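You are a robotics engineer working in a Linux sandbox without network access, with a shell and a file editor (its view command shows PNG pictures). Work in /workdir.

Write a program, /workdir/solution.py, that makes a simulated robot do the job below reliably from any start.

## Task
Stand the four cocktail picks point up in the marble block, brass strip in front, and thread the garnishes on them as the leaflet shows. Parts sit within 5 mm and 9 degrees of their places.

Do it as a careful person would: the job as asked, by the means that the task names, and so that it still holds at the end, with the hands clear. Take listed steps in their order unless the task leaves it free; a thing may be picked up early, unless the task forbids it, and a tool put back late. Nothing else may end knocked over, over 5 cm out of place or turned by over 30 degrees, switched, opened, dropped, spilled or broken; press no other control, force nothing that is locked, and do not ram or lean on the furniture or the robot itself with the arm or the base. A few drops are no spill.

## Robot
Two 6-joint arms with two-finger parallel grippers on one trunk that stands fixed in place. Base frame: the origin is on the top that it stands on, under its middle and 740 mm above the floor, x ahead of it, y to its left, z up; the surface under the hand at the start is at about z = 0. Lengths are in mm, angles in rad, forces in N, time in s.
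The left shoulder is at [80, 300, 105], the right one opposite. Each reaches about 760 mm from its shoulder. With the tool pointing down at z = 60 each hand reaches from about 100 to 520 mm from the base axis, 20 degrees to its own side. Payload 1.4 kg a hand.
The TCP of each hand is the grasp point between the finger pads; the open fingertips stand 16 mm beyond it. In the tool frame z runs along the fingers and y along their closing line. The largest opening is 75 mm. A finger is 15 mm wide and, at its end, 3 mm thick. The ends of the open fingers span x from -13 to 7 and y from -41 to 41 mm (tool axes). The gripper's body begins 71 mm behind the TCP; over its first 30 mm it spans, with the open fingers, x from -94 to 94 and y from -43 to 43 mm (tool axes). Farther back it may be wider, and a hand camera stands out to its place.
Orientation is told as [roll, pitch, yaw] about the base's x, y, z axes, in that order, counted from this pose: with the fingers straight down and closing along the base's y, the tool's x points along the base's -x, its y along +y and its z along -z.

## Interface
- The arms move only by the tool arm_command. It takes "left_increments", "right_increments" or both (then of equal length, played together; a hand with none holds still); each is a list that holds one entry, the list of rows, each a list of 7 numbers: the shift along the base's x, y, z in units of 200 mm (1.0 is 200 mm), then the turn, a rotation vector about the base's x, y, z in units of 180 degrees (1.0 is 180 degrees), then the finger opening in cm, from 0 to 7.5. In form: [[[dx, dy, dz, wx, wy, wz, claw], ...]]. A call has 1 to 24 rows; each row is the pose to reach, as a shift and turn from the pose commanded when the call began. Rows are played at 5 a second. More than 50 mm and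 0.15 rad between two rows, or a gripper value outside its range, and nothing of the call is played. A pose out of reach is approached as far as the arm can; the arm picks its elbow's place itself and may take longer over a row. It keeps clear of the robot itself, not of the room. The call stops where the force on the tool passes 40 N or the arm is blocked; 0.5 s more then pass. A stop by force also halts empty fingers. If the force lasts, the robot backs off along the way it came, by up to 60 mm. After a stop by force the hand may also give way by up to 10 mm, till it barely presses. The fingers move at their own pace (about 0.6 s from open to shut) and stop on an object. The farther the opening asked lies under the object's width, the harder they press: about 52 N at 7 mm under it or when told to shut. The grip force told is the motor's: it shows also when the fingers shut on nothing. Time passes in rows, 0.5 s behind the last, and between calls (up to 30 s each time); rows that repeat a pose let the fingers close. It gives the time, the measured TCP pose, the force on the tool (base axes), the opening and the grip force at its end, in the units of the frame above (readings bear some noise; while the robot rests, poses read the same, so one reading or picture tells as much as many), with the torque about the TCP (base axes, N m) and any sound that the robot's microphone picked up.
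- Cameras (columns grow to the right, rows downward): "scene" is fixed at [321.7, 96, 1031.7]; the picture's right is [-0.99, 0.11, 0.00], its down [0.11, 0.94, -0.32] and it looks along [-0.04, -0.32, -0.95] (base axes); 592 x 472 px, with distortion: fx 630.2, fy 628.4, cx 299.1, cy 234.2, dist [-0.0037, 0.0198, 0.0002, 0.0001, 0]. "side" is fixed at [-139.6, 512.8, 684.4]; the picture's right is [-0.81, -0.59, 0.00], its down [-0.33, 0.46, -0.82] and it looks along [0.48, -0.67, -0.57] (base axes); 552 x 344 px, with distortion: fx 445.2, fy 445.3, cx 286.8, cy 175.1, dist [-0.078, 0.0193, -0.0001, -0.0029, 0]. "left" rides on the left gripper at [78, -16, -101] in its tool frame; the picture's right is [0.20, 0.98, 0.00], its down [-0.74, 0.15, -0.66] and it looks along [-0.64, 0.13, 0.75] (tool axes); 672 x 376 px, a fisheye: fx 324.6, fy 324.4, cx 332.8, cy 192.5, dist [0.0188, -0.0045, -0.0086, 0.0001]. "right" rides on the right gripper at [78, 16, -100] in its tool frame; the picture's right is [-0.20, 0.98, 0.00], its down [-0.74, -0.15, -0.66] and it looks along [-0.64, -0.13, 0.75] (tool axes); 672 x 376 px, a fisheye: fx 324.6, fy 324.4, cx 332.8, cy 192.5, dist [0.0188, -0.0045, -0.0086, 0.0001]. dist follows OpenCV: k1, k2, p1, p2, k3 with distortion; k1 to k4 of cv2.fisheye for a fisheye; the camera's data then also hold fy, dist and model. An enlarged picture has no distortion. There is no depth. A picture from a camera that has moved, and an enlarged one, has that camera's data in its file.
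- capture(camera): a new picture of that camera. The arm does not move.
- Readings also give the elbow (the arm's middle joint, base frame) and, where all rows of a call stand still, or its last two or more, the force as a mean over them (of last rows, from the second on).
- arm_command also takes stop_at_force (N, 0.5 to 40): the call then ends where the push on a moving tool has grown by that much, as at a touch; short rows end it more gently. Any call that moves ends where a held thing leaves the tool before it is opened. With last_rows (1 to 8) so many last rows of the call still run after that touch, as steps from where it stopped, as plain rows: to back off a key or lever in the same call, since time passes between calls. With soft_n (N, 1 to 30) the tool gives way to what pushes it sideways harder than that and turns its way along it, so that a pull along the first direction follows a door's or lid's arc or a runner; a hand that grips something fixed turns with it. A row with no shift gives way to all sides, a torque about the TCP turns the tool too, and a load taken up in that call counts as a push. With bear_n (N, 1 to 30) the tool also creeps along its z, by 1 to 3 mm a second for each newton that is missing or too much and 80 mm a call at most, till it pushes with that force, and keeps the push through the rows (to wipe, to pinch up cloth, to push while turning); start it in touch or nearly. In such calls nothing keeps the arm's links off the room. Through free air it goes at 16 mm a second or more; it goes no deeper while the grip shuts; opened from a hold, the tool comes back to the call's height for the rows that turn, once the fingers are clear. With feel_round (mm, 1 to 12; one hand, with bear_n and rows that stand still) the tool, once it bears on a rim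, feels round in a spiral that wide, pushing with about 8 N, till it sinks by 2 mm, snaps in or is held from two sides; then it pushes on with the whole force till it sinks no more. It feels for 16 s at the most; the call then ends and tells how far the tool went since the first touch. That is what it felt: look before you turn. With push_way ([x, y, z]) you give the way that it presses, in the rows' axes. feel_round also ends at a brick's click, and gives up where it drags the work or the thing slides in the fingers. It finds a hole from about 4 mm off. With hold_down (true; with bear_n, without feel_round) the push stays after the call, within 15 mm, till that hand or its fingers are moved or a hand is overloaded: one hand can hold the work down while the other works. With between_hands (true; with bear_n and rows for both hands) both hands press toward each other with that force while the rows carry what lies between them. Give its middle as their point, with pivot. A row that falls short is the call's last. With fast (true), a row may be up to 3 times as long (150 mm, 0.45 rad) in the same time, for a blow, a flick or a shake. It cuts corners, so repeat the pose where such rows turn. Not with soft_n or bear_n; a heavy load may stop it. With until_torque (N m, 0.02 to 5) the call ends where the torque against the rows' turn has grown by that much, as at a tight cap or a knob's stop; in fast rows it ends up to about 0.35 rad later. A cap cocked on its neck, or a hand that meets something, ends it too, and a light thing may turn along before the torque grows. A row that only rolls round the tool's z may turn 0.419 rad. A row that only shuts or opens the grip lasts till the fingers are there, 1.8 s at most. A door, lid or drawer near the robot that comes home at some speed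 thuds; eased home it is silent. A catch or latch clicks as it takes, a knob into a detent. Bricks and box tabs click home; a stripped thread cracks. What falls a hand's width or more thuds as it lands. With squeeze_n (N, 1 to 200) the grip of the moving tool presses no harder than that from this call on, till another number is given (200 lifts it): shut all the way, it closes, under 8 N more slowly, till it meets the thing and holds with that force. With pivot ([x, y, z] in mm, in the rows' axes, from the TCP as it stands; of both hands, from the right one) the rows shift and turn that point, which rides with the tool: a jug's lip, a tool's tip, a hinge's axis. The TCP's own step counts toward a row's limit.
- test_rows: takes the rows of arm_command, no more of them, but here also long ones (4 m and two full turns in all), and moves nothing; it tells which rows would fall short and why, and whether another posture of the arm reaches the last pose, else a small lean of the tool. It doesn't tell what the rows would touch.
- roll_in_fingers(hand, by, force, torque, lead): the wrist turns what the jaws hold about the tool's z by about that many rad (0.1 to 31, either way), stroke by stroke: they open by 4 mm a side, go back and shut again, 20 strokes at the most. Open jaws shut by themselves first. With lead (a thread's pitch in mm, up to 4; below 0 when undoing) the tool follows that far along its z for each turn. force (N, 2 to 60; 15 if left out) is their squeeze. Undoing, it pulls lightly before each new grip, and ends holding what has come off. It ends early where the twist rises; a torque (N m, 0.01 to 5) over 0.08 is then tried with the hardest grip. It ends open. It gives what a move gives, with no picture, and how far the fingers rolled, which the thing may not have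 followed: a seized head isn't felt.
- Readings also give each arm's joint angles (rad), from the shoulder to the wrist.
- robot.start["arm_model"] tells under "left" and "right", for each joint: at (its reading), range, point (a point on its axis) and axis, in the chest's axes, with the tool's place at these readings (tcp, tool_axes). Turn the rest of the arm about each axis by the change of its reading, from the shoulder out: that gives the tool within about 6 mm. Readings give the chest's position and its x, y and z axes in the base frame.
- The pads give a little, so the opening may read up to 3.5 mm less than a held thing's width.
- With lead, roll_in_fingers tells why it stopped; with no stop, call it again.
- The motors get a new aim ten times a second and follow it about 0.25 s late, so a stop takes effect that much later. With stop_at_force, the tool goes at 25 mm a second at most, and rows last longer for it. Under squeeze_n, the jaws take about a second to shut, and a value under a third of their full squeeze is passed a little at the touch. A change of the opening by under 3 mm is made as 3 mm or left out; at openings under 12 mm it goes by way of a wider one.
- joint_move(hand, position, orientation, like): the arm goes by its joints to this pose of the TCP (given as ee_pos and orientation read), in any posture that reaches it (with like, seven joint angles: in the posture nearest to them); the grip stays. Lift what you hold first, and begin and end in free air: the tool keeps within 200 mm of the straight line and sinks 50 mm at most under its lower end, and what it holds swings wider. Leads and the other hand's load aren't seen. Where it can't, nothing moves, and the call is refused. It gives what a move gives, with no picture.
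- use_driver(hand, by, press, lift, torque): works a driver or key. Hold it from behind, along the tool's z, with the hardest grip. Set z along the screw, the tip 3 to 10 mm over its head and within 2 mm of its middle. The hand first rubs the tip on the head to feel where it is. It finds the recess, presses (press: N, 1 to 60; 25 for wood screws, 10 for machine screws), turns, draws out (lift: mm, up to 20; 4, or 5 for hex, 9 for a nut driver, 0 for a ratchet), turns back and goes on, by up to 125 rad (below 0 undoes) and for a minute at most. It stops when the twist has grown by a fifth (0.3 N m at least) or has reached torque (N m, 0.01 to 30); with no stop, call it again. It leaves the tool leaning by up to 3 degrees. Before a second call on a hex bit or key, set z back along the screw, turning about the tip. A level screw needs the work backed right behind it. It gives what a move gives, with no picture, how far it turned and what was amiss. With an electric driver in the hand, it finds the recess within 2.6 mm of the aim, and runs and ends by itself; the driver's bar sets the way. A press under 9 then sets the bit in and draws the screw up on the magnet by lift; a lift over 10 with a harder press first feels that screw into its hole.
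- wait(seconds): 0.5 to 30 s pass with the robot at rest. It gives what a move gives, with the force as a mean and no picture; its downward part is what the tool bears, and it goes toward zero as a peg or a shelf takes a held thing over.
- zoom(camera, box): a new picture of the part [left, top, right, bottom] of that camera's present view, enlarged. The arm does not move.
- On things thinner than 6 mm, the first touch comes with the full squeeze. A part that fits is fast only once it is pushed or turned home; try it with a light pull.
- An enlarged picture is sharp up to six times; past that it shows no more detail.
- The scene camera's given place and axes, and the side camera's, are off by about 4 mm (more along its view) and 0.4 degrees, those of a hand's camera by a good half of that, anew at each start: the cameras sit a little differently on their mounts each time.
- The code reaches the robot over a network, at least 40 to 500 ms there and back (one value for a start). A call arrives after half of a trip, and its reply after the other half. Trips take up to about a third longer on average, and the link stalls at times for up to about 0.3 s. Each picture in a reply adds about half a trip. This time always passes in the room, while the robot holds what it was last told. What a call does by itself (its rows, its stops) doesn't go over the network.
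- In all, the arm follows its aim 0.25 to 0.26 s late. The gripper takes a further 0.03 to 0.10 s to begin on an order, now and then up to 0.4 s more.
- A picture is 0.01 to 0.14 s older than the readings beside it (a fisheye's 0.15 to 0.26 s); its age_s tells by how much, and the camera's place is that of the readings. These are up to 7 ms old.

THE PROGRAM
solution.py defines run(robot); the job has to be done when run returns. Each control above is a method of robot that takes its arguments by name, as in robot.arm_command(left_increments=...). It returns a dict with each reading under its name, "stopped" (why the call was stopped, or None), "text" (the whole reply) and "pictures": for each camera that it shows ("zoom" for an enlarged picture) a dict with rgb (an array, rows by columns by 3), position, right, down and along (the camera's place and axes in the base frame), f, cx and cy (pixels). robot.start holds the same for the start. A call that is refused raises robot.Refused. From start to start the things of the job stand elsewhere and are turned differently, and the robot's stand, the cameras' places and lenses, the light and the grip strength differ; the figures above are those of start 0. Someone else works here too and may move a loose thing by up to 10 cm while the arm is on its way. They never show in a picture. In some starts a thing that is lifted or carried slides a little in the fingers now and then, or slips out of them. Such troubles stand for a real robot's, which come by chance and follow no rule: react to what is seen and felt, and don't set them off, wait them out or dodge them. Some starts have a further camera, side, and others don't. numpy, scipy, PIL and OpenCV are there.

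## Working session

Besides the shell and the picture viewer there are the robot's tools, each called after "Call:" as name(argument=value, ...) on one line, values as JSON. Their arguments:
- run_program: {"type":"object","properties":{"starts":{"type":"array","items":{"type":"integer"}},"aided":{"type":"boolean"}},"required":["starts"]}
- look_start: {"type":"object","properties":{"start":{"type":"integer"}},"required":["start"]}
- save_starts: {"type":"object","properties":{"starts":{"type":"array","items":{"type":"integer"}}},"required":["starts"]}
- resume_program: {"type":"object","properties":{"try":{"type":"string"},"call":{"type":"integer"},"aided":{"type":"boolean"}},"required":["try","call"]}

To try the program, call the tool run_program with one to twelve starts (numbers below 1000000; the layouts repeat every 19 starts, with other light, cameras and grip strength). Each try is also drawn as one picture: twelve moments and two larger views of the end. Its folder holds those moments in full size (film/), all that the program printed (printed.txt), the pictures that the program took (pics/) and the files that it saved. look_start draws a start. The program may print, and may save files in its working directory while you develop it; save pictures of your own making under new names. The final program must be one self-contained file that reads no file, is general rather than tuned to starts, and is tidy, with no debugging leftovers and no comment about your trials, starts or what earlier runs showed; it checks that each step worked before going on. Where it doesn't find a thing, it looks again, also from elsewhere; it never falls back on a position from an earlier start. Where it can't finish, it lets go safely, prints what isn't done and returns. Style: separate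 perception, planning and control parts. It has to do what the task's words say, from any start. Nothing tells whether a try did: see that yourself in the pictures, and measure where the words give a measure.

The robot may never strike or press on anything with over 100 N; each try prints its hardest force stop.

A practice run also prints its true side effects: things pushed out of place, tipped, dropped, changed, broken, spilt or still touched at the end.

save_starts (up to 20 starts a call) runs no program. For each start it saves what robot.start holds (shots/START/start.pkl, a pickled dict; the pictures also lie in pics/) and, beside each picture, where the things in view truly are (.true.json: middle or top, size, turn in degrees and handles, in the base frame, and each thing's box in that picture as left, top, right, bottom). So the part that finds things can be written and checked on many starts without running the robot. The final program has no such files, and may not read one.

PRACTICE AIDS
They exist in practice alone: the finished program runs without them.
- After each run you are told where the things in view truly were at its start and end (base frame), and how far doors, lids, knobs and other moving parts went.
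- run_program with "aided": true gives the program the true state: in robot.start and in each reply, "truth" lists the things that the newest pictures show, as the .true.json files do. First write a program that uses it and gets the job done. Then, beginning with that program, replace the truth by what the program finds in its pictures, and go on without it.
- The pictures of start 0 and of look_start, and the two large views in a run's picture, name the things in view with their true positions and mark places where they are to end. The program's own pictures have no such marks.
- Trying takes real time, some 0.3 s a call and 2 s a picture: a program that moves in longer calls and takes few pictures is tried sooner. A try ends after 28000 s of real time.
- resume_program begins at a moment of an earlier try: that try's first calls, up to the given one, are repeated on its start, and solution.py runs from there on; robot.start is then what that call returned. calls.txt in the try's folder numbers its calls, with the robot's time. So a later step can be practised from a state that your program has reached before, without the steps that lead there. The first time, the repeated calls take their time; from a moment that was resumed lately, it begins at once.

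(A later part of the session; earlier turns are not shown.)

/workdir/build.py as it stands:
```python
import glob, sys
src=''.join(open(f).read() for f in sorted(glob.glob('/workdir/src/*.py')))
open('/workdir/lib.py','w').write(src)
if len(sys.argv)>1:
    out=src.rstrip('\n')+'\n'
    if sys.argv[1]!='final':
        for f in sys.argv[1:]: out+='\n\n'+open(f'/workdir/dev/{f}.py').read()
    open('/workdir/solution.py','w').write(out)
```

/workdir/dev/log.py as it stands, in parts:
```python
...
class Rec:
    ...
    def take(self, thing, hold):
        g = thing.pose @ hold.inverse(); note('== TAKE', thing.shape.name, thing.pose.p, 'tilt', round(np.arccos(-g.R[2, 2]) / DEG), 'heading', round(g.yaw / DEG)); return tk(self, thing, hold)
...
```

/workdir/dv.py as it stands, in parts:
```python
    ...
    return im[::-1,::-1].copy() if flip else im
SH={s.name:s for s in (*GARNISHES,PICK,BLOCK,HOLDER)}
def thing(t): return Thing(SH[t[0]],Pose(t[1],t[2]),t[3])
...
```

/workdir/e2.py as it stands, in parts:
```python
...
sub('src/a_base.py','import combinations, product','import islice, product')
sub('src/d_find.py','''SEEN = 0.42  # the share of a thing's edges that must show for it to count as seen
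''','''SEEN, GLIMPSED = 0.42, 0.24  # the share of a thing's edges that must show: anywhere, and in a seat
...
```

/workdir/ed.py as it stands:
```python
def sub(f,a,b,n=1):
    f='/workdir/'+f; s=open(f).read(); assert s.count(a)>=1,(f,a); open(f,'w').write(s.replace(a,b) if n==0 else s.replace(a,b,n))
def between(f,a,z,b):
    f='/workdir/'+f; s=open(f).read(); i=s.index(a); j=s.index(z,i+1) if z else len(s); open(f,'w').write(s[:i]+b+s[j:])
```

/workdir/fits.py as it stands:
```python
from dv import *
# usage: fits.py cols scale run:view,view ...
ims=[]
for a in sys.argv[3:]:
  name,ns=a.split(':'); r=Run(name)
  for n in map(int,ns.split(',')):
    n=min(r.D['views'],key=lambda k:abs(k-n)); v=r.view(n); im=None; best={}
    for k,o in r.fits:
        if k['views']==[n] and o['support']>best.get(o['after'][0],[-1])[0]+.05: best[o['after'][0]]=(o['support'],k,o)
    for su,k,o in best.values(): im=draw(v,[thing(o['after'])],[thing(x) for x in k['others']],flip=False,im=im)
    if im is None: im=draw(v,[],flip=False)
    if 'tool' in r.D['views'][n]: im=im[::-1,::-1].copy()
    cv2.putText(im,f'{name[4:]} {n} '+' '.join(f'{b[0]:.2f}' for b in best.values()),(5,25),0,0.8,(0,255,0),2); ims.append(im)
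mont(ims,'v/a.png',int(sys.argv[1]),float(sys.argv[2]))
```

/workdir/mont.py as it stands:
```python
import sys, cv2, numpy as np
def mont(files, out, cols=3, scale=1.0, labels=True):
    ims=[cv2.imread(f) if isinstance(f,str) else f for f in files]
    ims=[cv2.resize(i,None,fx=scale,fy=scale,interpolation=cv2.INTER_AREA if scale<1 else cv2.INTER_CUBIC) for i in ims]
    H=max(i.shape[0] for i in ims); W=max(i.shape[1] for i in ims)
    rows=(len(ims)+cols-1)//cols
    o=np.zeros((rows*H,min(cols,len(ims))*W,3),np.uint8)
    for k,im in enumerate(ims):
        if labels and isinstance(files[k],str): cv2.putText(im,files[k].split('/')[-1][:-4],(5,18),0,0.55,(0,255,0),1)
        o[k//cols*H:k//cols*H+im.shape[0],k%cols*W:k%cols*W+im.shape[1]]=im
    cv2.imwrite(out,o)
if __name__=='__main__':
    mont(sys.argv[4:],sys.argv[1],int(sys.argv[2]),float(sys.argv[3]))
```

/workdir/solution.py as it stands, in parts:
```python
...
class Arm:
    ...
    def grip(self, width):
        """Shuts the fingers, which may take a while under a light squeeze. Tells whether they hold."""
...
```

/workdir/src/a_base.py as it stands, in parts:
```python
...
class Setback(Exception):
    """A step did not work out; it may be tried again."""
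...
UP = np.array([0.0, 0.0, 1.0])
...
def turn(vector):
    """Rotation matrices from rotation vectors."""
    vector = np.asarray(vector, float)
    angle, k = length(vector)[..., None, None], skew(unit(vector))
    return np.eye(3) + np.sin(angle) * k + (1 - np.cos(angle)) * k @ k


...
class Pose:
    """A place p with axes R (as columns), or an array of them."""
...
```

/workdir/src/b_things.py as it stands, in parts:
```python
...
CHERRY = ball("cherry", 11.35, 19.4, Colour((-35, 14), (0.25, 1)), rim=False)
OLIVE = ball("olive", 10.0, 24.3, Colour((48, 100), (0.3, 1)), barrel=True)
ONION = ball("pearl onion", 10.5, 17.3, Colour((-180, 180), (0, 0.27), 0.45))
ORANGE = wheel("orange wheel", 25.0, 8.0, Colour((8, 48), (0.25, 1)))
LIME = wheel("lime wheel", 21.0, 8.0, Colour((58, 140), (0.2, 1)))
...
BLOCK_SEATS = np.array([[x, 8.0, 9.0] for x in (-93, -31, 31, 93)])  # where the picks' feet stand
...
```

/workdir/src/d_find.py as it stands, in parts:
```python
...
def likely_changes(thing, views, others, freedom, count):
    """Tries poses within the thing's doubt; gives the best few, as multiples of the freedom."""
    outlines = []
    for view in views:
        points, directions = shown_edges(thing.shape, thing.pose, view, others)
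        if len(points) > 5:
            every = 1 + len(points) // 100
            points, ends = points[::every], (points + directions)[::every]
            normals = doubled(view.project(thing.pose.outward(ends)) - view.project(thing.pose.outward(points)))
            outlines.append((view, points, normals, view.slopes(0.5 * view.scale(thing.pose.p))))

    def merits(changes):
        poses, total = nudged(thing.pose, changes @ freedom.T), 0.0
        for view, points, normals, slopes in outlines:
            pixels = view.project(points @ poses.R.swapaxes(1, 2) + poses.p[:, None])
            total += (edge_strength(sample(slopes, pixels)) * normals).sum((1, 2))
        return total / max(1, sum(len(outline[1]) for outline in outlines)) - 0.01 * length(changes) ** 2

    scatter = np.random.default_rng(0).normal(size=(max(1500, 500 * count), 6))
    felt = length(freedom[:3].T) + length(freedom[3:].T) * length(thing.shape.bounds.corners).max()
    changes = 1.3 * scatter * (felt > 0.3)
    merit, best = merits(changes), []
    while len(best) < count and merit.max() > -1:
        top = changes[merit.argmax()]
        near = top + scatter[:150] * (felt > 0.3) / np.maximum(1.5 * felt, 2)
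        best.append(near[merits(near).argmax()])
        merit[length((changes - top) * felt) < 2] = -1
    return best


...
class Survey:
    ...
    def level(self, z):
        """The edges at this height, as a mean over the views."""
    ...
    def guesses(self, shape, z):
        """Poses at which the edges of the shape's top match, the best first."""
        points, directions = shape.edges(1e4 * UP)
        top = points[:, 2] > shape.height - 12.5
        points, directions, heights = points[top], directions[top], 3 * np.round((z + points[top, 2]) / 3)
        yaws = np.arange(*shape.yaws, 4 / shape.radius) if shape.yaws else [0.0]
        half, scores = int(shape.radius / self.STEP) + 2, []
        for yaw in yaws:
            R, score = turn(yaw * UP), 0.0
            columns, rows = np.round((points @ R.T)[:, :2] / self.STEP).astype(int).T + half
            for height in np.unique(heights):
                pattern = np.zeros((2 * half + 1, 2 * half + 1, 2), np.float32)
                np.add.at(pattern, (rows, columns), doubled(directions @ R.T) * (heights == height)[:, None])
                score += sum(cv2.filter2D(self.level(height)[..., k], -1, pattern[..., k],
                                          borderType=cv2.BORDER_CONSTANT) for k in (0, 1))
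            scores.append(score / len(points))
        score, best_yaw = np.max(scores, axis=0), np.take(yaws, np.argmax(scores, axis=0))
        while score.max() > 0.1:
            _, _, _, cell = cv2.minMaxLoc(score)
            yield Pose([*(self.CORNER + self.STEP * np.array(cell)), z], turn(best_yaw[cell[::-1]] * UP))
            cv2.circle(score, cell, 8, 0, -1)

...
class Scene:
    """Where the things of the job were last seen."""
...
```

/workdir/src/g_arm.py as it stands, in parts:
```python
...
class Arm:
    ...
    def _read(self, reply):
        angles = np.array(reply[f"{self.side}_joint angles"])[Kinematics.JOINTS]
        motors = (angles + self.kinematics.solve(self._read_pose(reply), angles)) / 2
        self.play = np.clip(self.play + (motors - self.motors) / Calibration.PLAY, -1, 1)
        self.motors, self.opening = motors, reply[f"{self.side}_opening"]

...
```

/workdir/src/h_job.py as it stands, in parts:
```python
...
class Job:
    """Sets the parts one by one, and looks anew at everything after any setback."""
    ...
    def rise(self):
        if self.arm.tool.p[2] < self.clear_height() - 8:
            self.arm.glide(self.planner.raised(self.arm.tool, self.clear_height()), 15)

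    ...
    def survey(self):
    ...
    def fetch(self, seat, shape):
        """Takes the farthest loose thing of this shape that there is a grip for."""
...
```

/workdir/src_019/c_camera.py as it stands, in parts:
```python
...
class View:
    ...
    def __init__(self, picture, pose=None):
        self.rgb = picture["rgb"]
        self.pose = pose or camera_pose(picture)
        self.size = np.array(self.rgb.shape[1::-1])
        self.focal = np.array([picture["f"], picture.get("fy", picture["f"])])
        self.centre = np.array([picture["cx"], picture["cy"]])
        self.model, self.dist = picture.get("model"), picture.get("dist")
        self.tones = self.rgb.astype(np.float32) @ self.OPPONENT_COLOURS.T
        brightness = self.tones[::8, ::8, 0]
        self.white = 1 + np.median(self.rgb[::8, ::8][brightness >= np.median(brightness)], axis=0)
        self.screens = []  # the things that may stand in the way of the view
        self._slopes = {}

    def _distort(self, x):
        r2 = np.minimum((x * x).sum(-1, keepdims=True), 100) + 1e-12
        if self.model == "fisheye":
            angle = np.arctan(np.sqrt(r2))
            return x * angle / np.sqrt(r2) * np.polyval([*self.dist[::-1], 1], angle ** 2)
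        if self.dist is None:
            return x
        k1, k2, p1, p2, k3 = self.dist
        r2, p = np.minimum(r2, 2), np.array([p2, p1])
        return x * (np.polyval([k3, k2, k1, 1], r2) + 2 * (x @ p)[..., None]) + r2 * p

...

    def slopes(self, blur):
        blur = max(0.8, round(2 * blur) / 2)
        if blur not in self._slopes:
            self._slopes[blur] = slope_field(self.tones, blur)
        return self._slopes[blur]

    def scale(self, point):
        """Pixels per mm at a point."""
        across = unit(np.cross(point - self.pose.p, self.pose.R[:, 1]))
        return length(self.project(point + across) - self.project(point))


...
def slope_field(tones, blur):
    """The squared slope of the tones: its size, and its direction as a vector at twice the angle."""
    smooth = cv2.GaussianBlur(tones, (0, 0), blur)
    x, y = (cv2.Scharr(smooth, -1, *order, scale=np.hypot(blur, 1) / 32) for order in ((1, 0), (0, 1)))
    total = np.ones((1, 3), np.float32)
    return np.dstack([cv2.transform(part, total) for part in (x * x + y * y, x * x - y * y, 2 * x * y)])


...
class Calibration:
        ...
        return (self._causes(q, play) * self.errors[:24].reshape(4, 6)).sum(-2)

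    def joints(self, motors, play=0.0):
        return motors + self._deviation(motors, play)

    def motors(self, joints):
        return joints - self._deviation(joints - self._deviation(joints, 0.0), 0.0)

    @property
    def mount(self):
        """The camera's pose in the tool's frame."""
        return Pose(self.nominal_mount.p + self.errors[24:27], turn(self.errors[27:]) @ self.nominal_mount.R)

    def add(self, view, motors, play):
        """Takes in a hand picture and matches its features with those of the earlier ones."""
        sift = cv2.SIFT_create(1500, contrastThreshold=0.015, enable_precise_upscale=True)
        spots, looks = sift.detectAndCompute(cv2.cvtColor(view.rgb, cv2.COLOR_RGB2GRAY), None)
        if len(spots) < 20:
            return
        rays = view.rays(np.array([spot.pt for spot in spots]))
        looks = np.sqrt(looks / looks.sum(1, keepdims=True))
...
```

View /workdir/v/a.png

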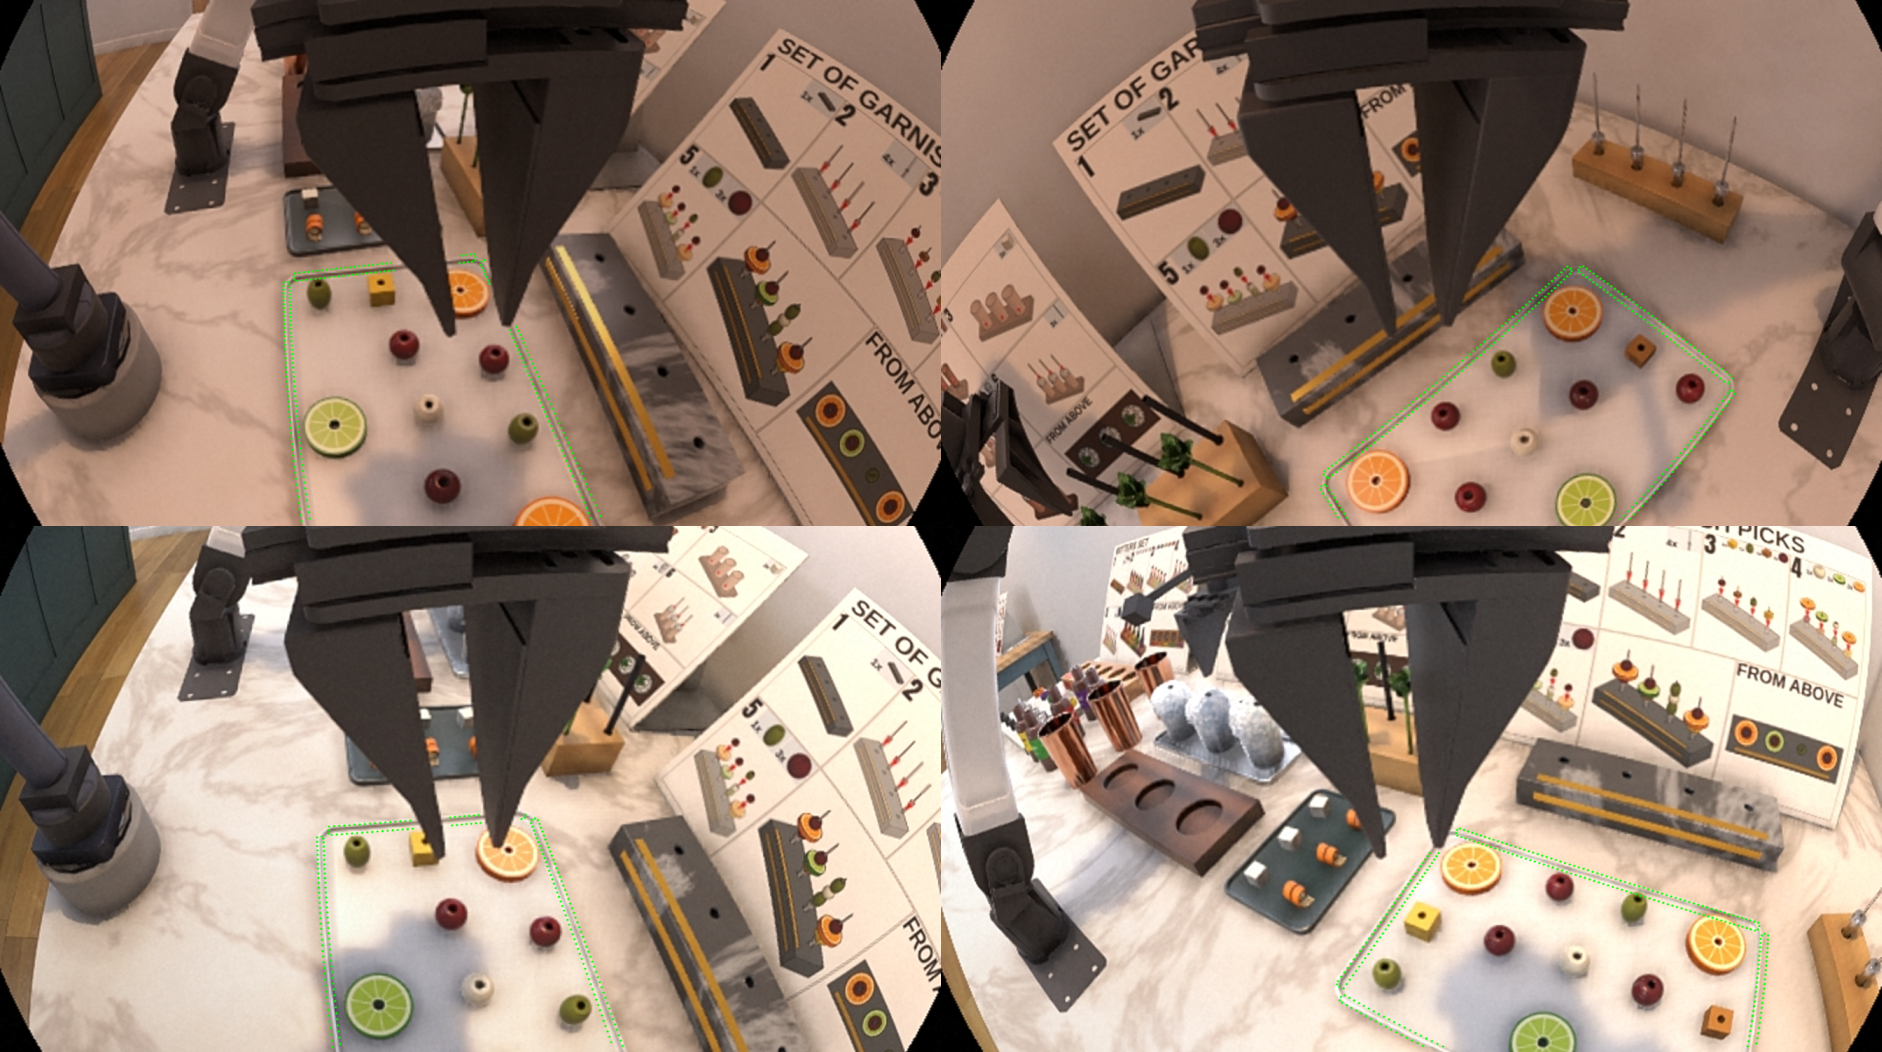

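```bash
cd /workdir && sed -i 's/PICK,BLOCK,HOLDER)}/PICK,BLOCK,HOLDER,TRAY)}/' dv.py && rm v/a.png && python3 fits.py 4 0.62 020_start1020:369,375,376,390 020_start1006:308,309 020_start1007:335,341 020_start1008:349 020_start1023:289 020_start1008:497 020_start1001:471
```

```text
Traceback (most recent call last):
  File "/workdir/fits.py", line 10, in <module>
    for su,k,o in best.values(): im=draw(v,[thing(o['after'])],[thing(x) for x in k['others']],flip=False,im=im)
                                                                ~~~~~^^^
  File "/workdir/dv.py", line 15, in thing
    def thing(t): return Thing(SH[t[0]],Pose(t[1],t[2]),t[3])
                               ~~^^^^^^
KeyError: 'finger'
```

View /workdir/v/a.png

```text
The path /workdir/v/a.png does not exist. Please provide a valid path.
```

```bash
cd /workdir && sed -i "s/\[thing(x) for x in k\['others'\]\]/[thing(x) for x in k['others'] if x[0] in SH]/" fits.py && python3 fits.py 4 0.62 020_start1020:369,375,376,390 020_start1006:308,309 020_start1007:335,341 020_start1008:349 020_start1023:289 020_start1008:497 020_start1001:471 && ls -la v/a.png
```

```text
-rw-r--r-- 1 agent agent 3039009 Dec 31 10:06 v/a.png
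```

View /workdir/v/a.png

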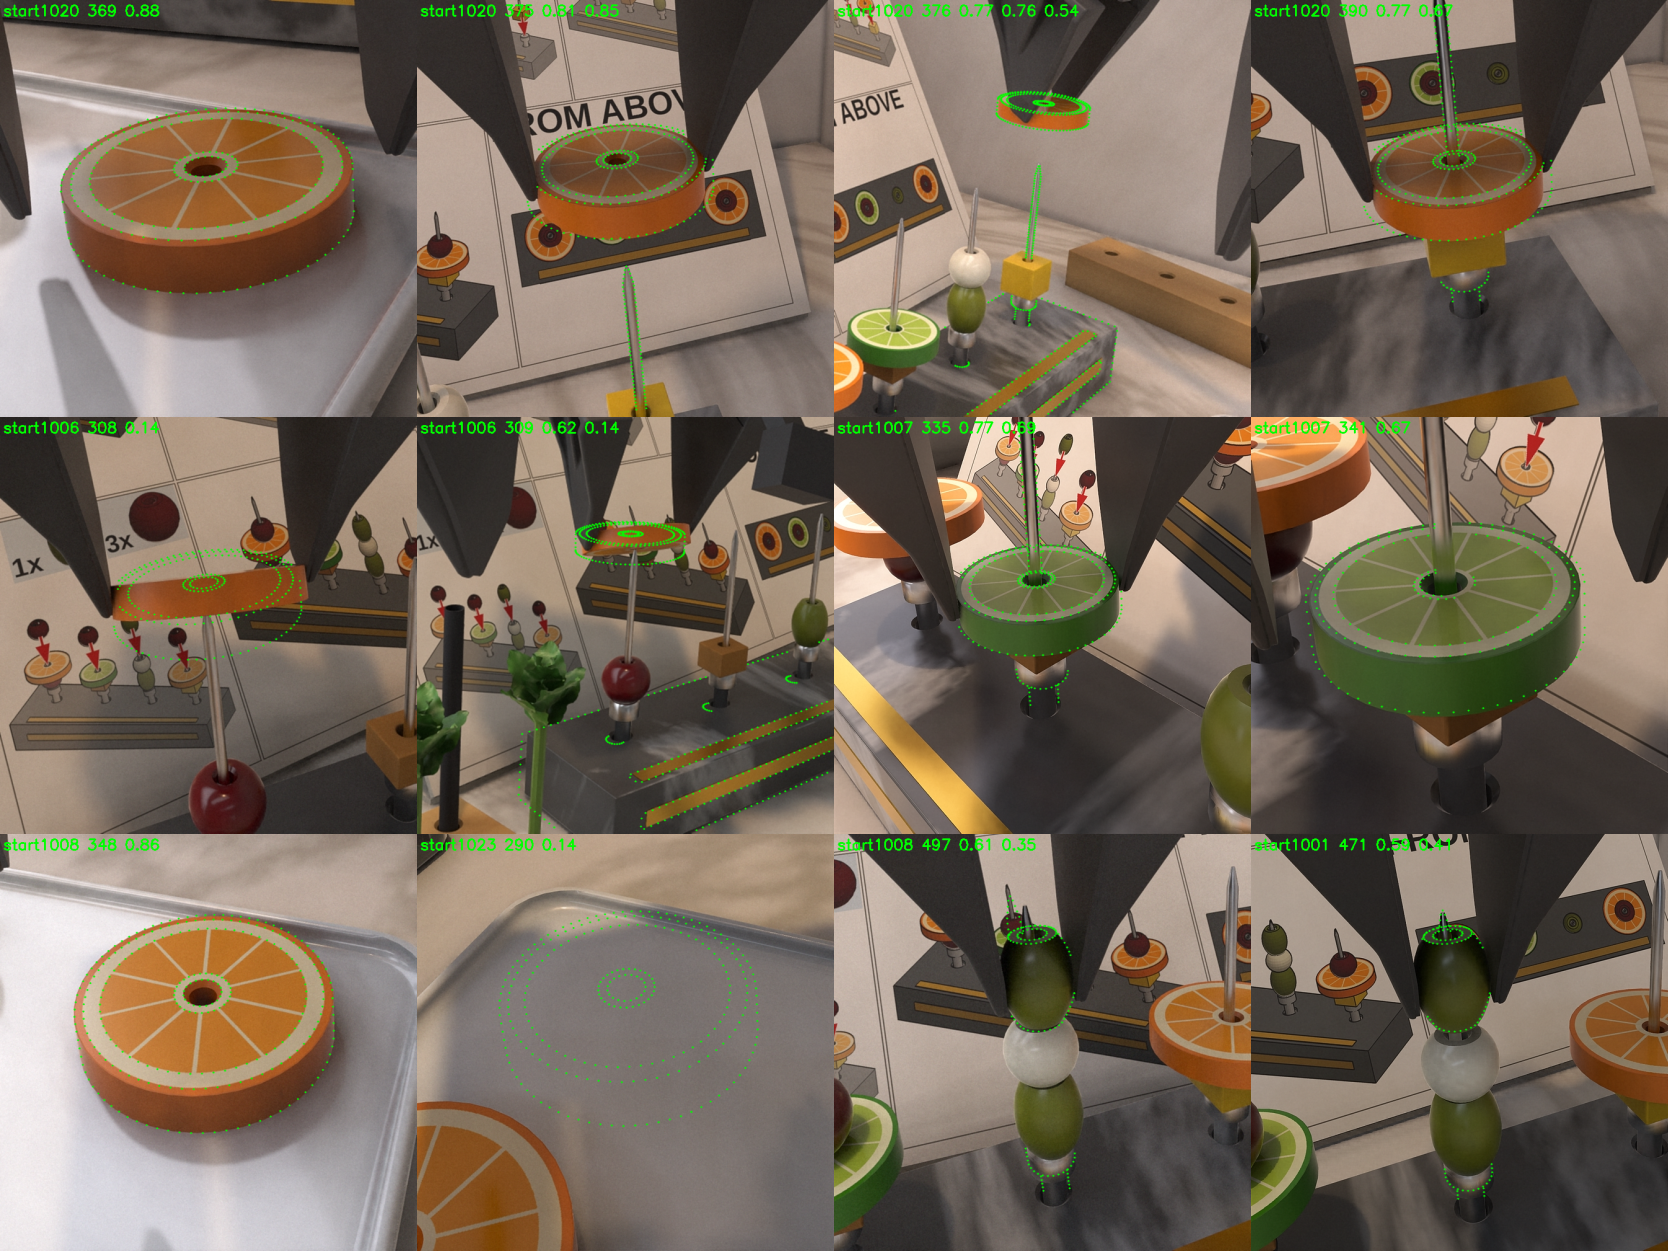

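```bash
cd /workdir && awk '/^def run/{c++} c==2' runs/018_start34/solution.py | head -32 | cut -c1-220; python3 - <<'EOF'
import pickle,glob,collections
for pat in ('018','019'):
  D=collections.defaultdict(list)
  for f in sorted(glob.glob(f'/workdir/runs/{pat}*/grip.pkl')):
    for o in pickle.load(open(f,'rb')): D[o[1],o[0][:4],f[23:26],o[0][-1]].append(o[3:])
  for k in sorted(D):
    print(pat,*k,' '.join(f'{v[1]}/{v[2]}' for v in D[k][:7]))
EOF
```

```text
def run(robot):
    job = Job(robot); job.post_lookout = lambda: None
    job.survey()
    arm = job.arm; f = arm.fingers; out = []
    for shape in (CHERRY, OLIVE, ONION, GINGER, PINEAPPLE, LIME, ORANGE):
        def fingers(opening, **k):
            w = shape.width
            for name, pre, claw, sq in [('w-1', 10, w - 1, 200), ('w-2', 10, w - 2, 200), ('w-2s3', 10, w - 2, 3), ('w-3s2', 10, w - 3, 2), ('s1', 14, 0, 1), ('p3s1', 3, 0, 1), ('s2', 14, 0, 2), ('p3s2', 3, 0, 2)]:
                for rep in range(2):
                    f(w + pre, squeeze_n=200); o0 = arm.opening; f(claw, squeeze_n=sq); a = LOG[-1][2]; arm._play_rows([arm.aim] * 4); b = LOG[-1][2]
                    out.append((shape.name, name, w, o0, a['right_opening'], a['right_grasp_force'], b['right_opening'], b['right_grasp_force']))
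            f(w + 12, squeeze_n=200)
            raise Setback('probe')
        arm.fingers = fingers
        try: job.fetch(1, shape)
        except Setback: pass
    pickle.dump(out, open('grip.pkl', 'wb'))
    job.rise()
Scene.goal = lambda self, seat: self.block.pose @ Pose(BLOCK_SEATS[seat] + 44 * UP)


import pickle, time, traceback
np.set_printoptions(precision=1, suppress=True, linewidth=200)
LOG = []; VIEWS = {}; NOTE = []; JOB = []; CALLS = [0]
def note(*a): NOTE.append(f'{CALLS[0]} ' + ' '.join(str(x) for x in a))
class Rec:
    def __init__(s, robot):
        s.r = robot; s.start = robot.start; s.Refused = robot.Refused; s.truth = None
        LOG.append(('start', {}, {k: v for k, v in robot.start.items()}))
    def __getattr__(s, n):
        def f(**k):
            r = getattr(s.r, n)(**k); CALLS[0] += 1
018 p3s1 cand 101 r 17.9/6.2 17.9/5.5
018 p3s1 cand 34/ r 17.8/6.1 17.8/5.7
018 p3s1 cher 101 y 16.9/5.0 16.6/5.6
018 p3s1 cher 34/ y 20.5/3.9 20.2/4.4
018 p3s1 lime 101 l 33.8/14.7 33.5/1.7
018 p3s1 lime 34/ l 39.7/3.1 39.4/3.6
018 p3s1 oliv 101 e 16.4/6.3 16.9/3.1
018 p3s1 oliv 34/ e 13.5/3.1 13.2/4.0
018 p3s1 oran 34/ l 46.4/5.2 47.8/2.2
018 p3s1 pear 101 n 20.0/1.1 19.8/6.1
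018 p3s1 pear 34/ n 19.2/5.9 19.2/6.4
018 p3s1 pine 101 e 16.1/1.4 16.4/1.2
018 p3s1 pine 34/ e 16.7/6.4 16.5/6.1
018 p3s2 cand 101 r 17.9/6.1 17.9/5.5
018 p3s2 cand 34/ r 17.8/6.2 17.8/5.9
018 p3s2 cher 101 y 16.6/3.5 16.4/4.5
018 p3s2 cher 34/ y 19.7/5.7 20.5/3.2
018 p3s2 lime 101 l 32.5/5.2 33.0/2.8
018 p3s2 lime 34/ l 32.4/0.1 32.7/2.2
018 p3s2 oliv 101 e 16.6/3.0 16.4/3.7
018 p3s2 oliv 34/ e 10.3/24.9 11.1/6.0
018 p3s2 oran 34/ l 47.0/3.0 46.2/5.5
018 p3s2 pear 101 n 20.0/2.5 19.5/6.7
018 p3s2 pear 34/ n 19.2/6.3 19.2/6.8
018 p3s2 pine 101 e 16.1/1.7 15.6/6.1
018 p3s2 pine 34/ e 16.7/6.4 16.7/6.1
018 s1 cand 101 r 17.9/6.2 17.9/5.7
018 s1 cand 34/ r 17.8/6.0 17.8/5.7
018 s1 cher 101 y 16.9/5.5 17.9/0.9
018 s1 cher 34/ y 21.3/0.9 20.8/3.3
018 s1 lime 101 l 36.7/11.4 38.2/1.1
018 s1 lime 34/ l 40.8/1.5 40.2/1.8
018 s1 oliv 101 e 19.0/1.6 18.5/2.9
018 s1 oliv 34/ e 13.2/5.6 13.2/5.8
018 s1 oran 34/ l 48.3/1.8 48.6/1.4
018 s1 pear 101 n 20.0/2.7 19.8/4.7
018 s1 pear 34/ n 19.4/4.4 19.7/1.7
018 s1 pine 101 e 15.9/5.0 15.6/5.9
018 s1 pine 34/ e 17.0/3.6 16.7/6.2
018 s2 cand 101 r 17.9/5.9 17.9/6.3
018 s2 cand 34/ r 17.8/6.1 17.8/6.4
018 s2 cher 101 y 16.4/6.5 16.1/6.8
018 s2 cher 34/ y 20.8/3.1 20.0/5.9
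018 s2 lime 101 l 33.0/3.3 32.8/4.1
018 s2 lime 34/ l 40.8/1.3 40.2/1.8
018 s2 oliv 101 e 16.1/6.0 16.1/5.1
018 s2 oliv 34/ e 13.5/2.0 11.1/20.9
018 s2 oran 34/ l 48.1/2.1 48.3/1.3
018 s2 pear 101 n 20.0/2.5 19.5/6.6
018 s2 pear 34/ n 19.7/1.5 19.2/6.6
018 s2 pine 101 e 15.9/3.8 15.9/5.2
018 s2 pine 34/ e 16.7/6.3 16.7/6.3
018 w-1 cand 101 r 17.7/7.2 17.9/5.9
018 w-1 cand 34/ r 17.8/7.3 17.8/5.7
018 w-1 cher 101 y 22.1/0.2 21.8/0.1
018 w-1 cher 34/ y 21.6/1.7 21.6/1.0
018 w-1 lime 101 l 40.8/1.1 41.1/1.3
018 w-1 lime 34/ l 41.0/1.3 41.0/1.0
018 w-1 oliv 101 e 19.5/0.2 19.5/0.6
018 w-1 oliv 34/ e 18.9/0.1 18.9/0.1
018 w-1 oran 34/ l 48.9/0.9 48.9/0.5
018 w-1 pear 101 n 20.3/0.5 20.3/0.1
018 w-1 pear 34/ n 20.2/0.1 20.2/0.1
018 w-1 pine 101 e 19.5/3.9 19.5/5.1
018 w-1 pine 34/ e 19.4/3.9 19.4/4.7
018 w-2 cand 101 r 17.7/11.1 17.7/11.9
018 w-2 cand 34/ r 17.8/11.5 17.8/11.9
018 w-2 cher 101 y 20.8/0.1 20.8/0.0
018 w-2 cher 34/ y 21.1/2.5 19.7/7.4
018 w-2 lime 101 l 40.3/2.3 39.3/4.8
018 w-2 lime 34/ l 38.9/5.1 38.9/6.2
018 w-2 oliv 101 e 17.4/9.0 17.4/9.4
018 w-2 oliv 34/ e 17.8/0.1 17.8/0.0
018 w-2 oran 34/ l 48.3/2.1 46.7/3.6
018 w-2 pear 101 n 18.7/58.7 19.8/5.9
018 w-2 pear 34/ n 18.9/13.8 19.4/2.9
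018 w-2 pine 101 e 15.6/23.5 18.2/0.0
018 w-2 pine 34/ e 15.7/54.6 18.1/0.1
018 w-2s3 cand 101 r 17.9/6.5 17.9/6.6
018 w-2s3 cand 34/ r 17.8/6.1 17.8/6.9
018 w-2s3 cher 101 y 20.8/0.0 20.0/0.2
018 w-2s3 cher 34/ y 20.5/4.4 20.2/5.2
018 w-2s3 lime 101 l 40.0/2.7 39.8/3.5
018 w-2s3 lime 34/ l 39.4/3.5 39.4/3.7
018 w-2s3 oliv 101 e 17.9/4.6 17.9/4.8
018 w-2s3 oliv 34/ e 17.8/0.1 16.7/0.1
018 w-2s3 oran 34/ l 48.3/1.7 48.6/1.3
018 w-2s3 pear 101 n 19.8/6.1 19.8/5.1
018 w-2s3 pear 34/ n 19.4/5.1 19.7/2.4
018 w-2s3 pine 101 e 17.2/0.0 18.2/0.0
018 w-2s3 pine 34/ e 17.3/1.2 18.4/0.0
018 w-3s2 cand 101 r 17.9/6.6 17.9/6.1
018 w-3s2 cand 34/ r 17.8/6.0 17.8/6.8
018 w-3s2 cher 101 y 20.0/0.1 20.0/0.1
018 w-3s2 cher 34/ y 20.2/5.3 20.2/5.3
018 w-3s2 lime 101 l 39.5/4.2 39.5/4.8
018 w-3s2 lime 34/ l 40.8/1.1 39.4/4.1
018 w-3s2 oliv 101 e 17.7/5.3 17.7/5.3
018 w-3s2 oliv 34/ e 15.7/1.6 17.0/0.0
018 w-3s2 oran 34/ l 47.5/2.6 48.1/2.5
018 w-3s2 pear 101 n 19.8/6.3 19.8/6.1
018 w-3s2 pear 34/ n 19.2/7.0 19.7/2.6
018 w-3s2 pine 101 e 15.9/3.4 16.9/0.1
018 w-3s2 pine 34/ e 17.3/0.7 17.6/0.3
019 1.5s1 cher 101 2 21.6/2.0 21.1/3.4 21.6/2.2 21.1/4.1 21.3/2.4 21.1/3.3 21.3/2.5
019 1.5s1 cher 202 2 21.4/0.1 21.4/0.2 20.8/2.1 21.8/0.0 21.0/1.5 21.0/0.9 21.2/0.5
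019 1.5s1 cher 303 3 21.5/2.0 21.1/3.8 21.5/2.1 21.2/2.5 21.5/2.1 21.2/3.1 21.5/1.6
019 1.5s1 cher 505 3 21.6/4.6 21.3/4.4 21.3/4.8 21.3/5.2 21.3/5.5 21.3/5.1 21.9/3.4
019 1.5s1 lime 303 8 40.3/1.8 40.6/1.5 40.1/2.5 40.5/2.0 40.7/1.3 40.2/2.3 40.5/2.1
019 1.5s1 lime 505 8 39.0/3.5 41.1/0.3 41.1/0.0 41.1/0.0 41.1/0.1 41.1/0.0 40.8/0.0
019 1.5s1 oliv 404 5 19.0/0.0 18.2/1.2 18.5/0.9 17.3/5.1 18.2/0.7 18.5/0.3 18.7/1.0
019 1.5s1 oliv 606 4 18.1/5.2 18.6/2.6 18.2/3.4 18.7/1.9 18.2/3.4 18.7/1.7 18.9/1.8
019 1.5s1 oran 606 9 47.8/1.4 49.0/0.1 48.8/0.1 48.6/0.0 48.6/0.0 48.5/0.0 46.7/1.4
019 1.5s1 pine 202 7 15.8/46.6 18.7/0.2 17.6/0.7 17.6/0.3 17.6/0.6 17.6/0.2 17.8/0.5
019 1.5s3 cher 101 3 21.3/2.7 21.6/2.1 21.1/3.4 21.3/2.2 21.6/0.7 21.1/3.1 20.3/6.6
019 1.5s3 cher 202 3 20.6/6.6 21.2/3.6 21.6/2.2 19.9/11.0 21.4/2.8 21.0/4.1 20.6/6.8
019 1.5s3 cher 404 1 21.8/0.0 21.8/0.1 22.1/0.1 21.1/0.6 21.1/0.4 21.1/0.2 21.1/0.4
019 1.5s3 cher 606 0 21.0/1.9 21.1/1.3 20.6/3.3 21.1/1.5 21.3/1.2 20.8/2.8 21.1/1.7
019 1.5s3 lime 101 8 40.8/2.1 39.3/5.0 39.5/5.0 39.5/4.5 39.5/4.5 39.5/4.5 39.5/4.0
019 1.5s3 lime 202 8 41.2/1.8 39.5/3.3 39.7/1.7 38.9/0.2 40.7/0.1 40.1/0.0 40.3/0.1
019 1.5s3 oliv 303 4 19.5/0.0 18.2/3.3 18.6/2.2 18.3/3.8 17.7/7.1 18.9/0.9 18.5/2.9
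019 1.5s3 oliv 505 4 18.0/5.8 18.6/2.3 18.3/3.8 17.7/7.0 17.7/8.4 18.9/1.5 18.3/2.8
019 1.5s3 oliv 606 5 18.6/0.4 19.5/0.0 17.9/1.7 18.2/1.1 19.2/0.0 19.2/0.0 18.4/0.7
019 1.5s3 oran 303 9 48.4/0.4 49.4/0.0 49.4/0.0 48.4/0.0 49.4/0.0 48.4/0.0 48.4/0.0
019 1.5s3 oran 505 9 48.0/0.5 48.9/0.1 48.3/0.6 48.3/0.1 48.3/0.3 49.2/0.2 48.3/0.0
019 1.5s3 pear 404 6 19.7/6.4 19.9/2.0 19.7/4.6 19.7/5.5 19.7/6.5 19.7/6.5 19.7/6.0
019 2.2s1 cher 303 0 20.2/5.4 20.8/2.9 21.1/1.5 21.3/1.3 20.8/2.6 21.2/1.2 20.2/5.1
019 2.2s1 cher 404 2 21.4/2.2 20.9/3.6 21.4/2.5 20.9/3.3 21.4/2.1 20.9/3.8 21.4/2.8
019 2.2s1 cher 505 0 21.6/0.6 21.0/2.2 20.7/0.1 20.7/0.2 20.7/0.0 20.7/0.0 20.7/0.0
019 2.2s1 cher 606 1 21.4/4.9 21.3/5.4 21.3/5.3 21.9/3.2 21.6/3.3 21.4/4.6 21.4/5.1
019 2.2s1 oliv 101 4 17.7/6.6 18.2/2.8 18.7/1.8 18.2/3.9 18.7/2.5 18.2/3.9 18.7/2.4
019 2.2s1 oliv 202 4 17.8/5.4 18.5/3.3 18.7/1.9 18.9/1.2 19.1/0.5 18.5/3.2 18.3/4.3
019 2.2s1 oliv 303 5 18.5/0.4 17.3/3.9 18.4/0.9 16.6/10.9 16.9/6.6 18.2/1.6 18.4/1.1
019 2.2s1 oliv 505 5 16.8/6.1 18.0/1.2 18.3/1.3 18.3/1.0 16.2/9.9 16.5/6.4 17.7/1.5
019 2.2s1 oran 101 9 48.6/1.6 48.1/2.5 48.4/1.8 47.3/0.0 48.4/0.2 48.4/0.0 46.3/0.0
019 2.2s1 oran 202 9 47.9/0.5 46.4/3.0 48.3/0.1 46.8/2.6 47.9/0.7 48.1/0.3 48.1/0.8
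019 2.2s1 pear 606 6 18.4/51.4 19.7/2.0 19.8/0.1 18.4/51.9 19.0/8.6 18.4/52.2 19.0/8.5
019 2.2s1 pine 404 7 19.2/4.6 19.2/5.5 19.2/6.3 19.2/6.0 18.0/0.4 18.0/0.2 18.0/0.1
019 2.2s3 cher 101 0 20.3/7.4 20.0/1.9 20.3/0.1 21.3/0.3 20.3/0.0 20.3/0.0 21.3/0.1
019 2.2s3 cher 202 0 19.5/5.0 21.4/0.0 20.8/1.3 20.8/0.6 19.5/4.7 20.8/0.7 21.0/1.0
019 2.2s3 cher 303 1 21.3/5.9 21.3/4.9 21.3/5.7 21.9/2.9 21.6/3.5 21.5/5.0 22.0/2.6
019 2.2s3 cher 404 3 19.4/12.3 20.4/0.1 21.6/0.1 21.6/0.0 21.6/0.2 20.4/0.0 21.6/0.1
019 2.2s3 cher 606 2 21.0/3.4 19.4/11.6 21.0/2.9 19.4/11.3 21.0/2.4 19.4/10.9 21.0/3.0
019 2.2s3 lime 404 8 37.9/10.0 39.1/5.5 37.9/9.7 39.1/5.4 39.1/5.0 37.9/9.7 37.9/9.1
019 2.2s3 oliv 101 5 16.9/9.0 16.4/12.7 16.9/8.1 17.2/6.6 17.2/6.4 17.2/5.8 16.9/8.4
019 2.2s3 oliv 202 5 18.1/1.7 17.0/6.0 16.8/8.4 18.3/1.2 16.8/8.6 18.3/0.9 16.8/7.9
019 2.2s3 pear 303 6 20.0/5.2 20.0/5.5 19.9/6.8 20.0/5.6 20.3/1.4 20.1/3.7 20.0/4.6
019 2.2s3 pear 505 6 19.2/6.2 19.5/2.2 18.3/54.9 18.3/46.4 18.9/8.5 18.3/55.7 18.3/46.5
019 2.2s3 pine 606 7 19.4/5.6 19.4/5.6 19.4/4.9 19.5/4.9 19.5/5.3 19.5/4.7 19.4/5.4
019 shuts1 cher 101 1 21.6/3.5 21.3/3.9 21.3/4.9 21.8/3.1 22.1/1.9 21.6/3.4 21.3/4.6
019 shuts1 cher 202 1 21.0/3.5 21.4/2.0 21.6/1.3 21.0/3.0 21.4/1.1 21.6/1.1 21.8/0.5
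019 shuts1 cher 303 2 21.4/2.3 21.1/4.1 20.8/5.5 21.3/3.0 21.1/3.8 21.5/2.5 21.2/3.5
019 shuts1 cher 505 2 19.8/5.3 21.0/1.1 21.0/0.4 19.5/5.6 21.0/0.7 21.0/0.8 19.5/6.2
019 shuts1 cher 606 3 21.6/2.8 21.3/3.3 21.1/4.3 21.6/3.1 21.3/3.3 21.1/3.9 21.6/2.4
019 shuts1 lime 606 8 41.4/1.5 38.6/5.2 38.2/4.2 50.2/0.3 49.4/0.6 52.6/1.2 41.9/0.8
019 shuts1 oliv 404 4 19.7/1.0 18.5/4.2 19.0/3.1 18.5/4.1 19.0/2.6 18.7/4.0 18.5/5.1
019 shuts1 oran 404 9 48.0/2.7 48.5/2.1 48.0/2.7 48.5/2.3 48.7/1.6 48.0/2.7 48.5/1.6
019 shuts1 pear 101 6 19.8/5.9 19.8/6.0 19.8/5.9 19.8/5.9 19.8/6.6 19.8/6.3 19.8/5.8
019 shuts1 pear 202 6 18.9/4.7 18.7/5.4 19.1/1.5 19.3/1.4 18.7/5.8 19.1/2.0 18.7/5.9
019 shuts1 pine 303 7 19.7/3.4 19.5/5.1 19.5/5.2 19.4/5.6 19.5/4.7 19.5/4.7 19.4/4.9
019 shuts1 pine 505 7 19.5/2.9 19.5/6.2 19.5/5.3 19.5/5.0 19.5/6.0 19.5/5.1 19.5/5.0
```

```bash
cd /workdir && cat > e4.py <<'EOF'
from ed import *
sub('src/d_find.py','''        half, scores = int(shape.radius / self.STEP) + 2, []
        for yaw in yaws:
            R, score = turn(yaw * UP), 0.0
''','''        half, score, best_yaw = int(shape.radius / self.STEP) + 2, 0.0, 0.0
        for yaw in yaws:
            R, match = turn(yaw * UP), 0.0
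''')
sub('src/d_find.py','''                score += sum(cv2.filter2D(self.level(height)[..., k], -1, pattern[..., k],
                                          borderType=cv2.BORDER_CONSTANT) for k in (0, 1))
            scores.append(score / len(points))
        score, best_yaw = np.max(scores, axis=0), np.take(yaws, np.argmax(scores, axis=0))
''','''                match += sum(cv2.filter2D(self.level(height)[..., k], -1, pattern[..., k] / len(points),
                                          borderType=cv2.BORDER_CONSTANT) for k in (0, 1))
            score, best_yaw = np.maximum(score, match), np.where(match > score, yaw, best_yaw)
''')
between('src/c_camera.py','    def slopes(self','    def scale','''    def slopes(self, blur):
        """The slope field at about this blur."""
        blur = max(0.8, round(2 * blur) / 2)
        if blur not in self._slopes:
            self._slopes[blur] = slope_field(self.tones, blur)
        return self._slopes[blur]

''')
sub('src/c_camera.py','''        self.tones = self.rgb.astype(np.float32) @ self.OPPONENT_COLOURS.T
        brightness = self.tones[::8, ::8, 0]
''','''        brightness = self.rgb[::8, ::8].mean(-1)
''')
sub('src/c_camera.py','''    def _distort(self''','''    @property
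    def tones(self):
        return cv2.transform(self.rgb.astype(np.float32), self.OPPONENT_COLOURS)

    def _distort(self''')
EOF
grep -q "scores" src/d_find.py && python3 e4.py; python3 build.py; python3 t40.py
cat > dev/probe.py <<'EOF'
def run(robot):
    job = Job(robot); job.post_lookout = lambda: None
    job.survey()
    arm = job.arm; out = []
    S = [('s1pure', 1, 0), ('s2pure', 2, 0), ('s3pure', 3, 0), ('s1move', 1, 1), ('s2move', 2, 1)]
    k0 = int(robot.start['pictures']['scene']['rgb'].sum()); rng = np.random.default_rng(k0)
    def cmd(dz, claw, n, **k):
        r = robot.arm_command(right_increments=[[[0, 0, dz / 200, 0, 0, 0, claw / 10]] * n], **k); arm._read(r)
        return r['right_opening'], r['right_grasp_force'], r['clock']
    for i, shape in enumerate((ORANGE, LIME, ORANGE, CHERRY, CHERRY, OLIVE, OLIVE, ONION)):
        name, sq, move = S[(k0 + i) % 5]
        def grip(w):
            k = dict(squeeze_n=sq) if move else {}
            o0 = cmd(0, w + 11, 2, squeeze_n=sq)
            for rep in range(36 if i < 3 else 18):
                a = cmd(0.6 * move, 0, 5, **k); b = cmd(-0.6 * move, 0, 5, **k)
                out.append((shape.name + str(i), name, w, o0, a, b))
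                o0 = cmd(0, w + rng.uniform(7, 11), 2)
            raise Setback('p')
        arm.grip = grip
        try: job.fetch(1, shape)
        except Setback: NOTE.pop()
    pickle.dump(out, open('grip.pkl', 'wb'))
    job.rise()
Scene.goal = lambda self, seat: self.block.pose @ Pose(BLOCK_SEATS[seat] + 44 * UP)
EOF
python3 build.py probe log
```

```text
import 86 86 0.7
load 137 137 0.8
add 213 203 7.0
5007
adjust 244 205 10.9
take_in 281 278 34.4
9 [dtype('float32')] 18
orient 658 303 35.9
```

```bash
cd /workdir && python3 - <<'EOF'
from ed import *
sub('src/d_find.py','merit, best = merits(changes), []','merit, best = np.concatenate([merits(batch) for batch in np.split(changes, len(changes) // 500)]), []')
EOF
python3 build.py probe log; python3 t40.py | tail -1
```

```text
orient 279 271 35.3
```

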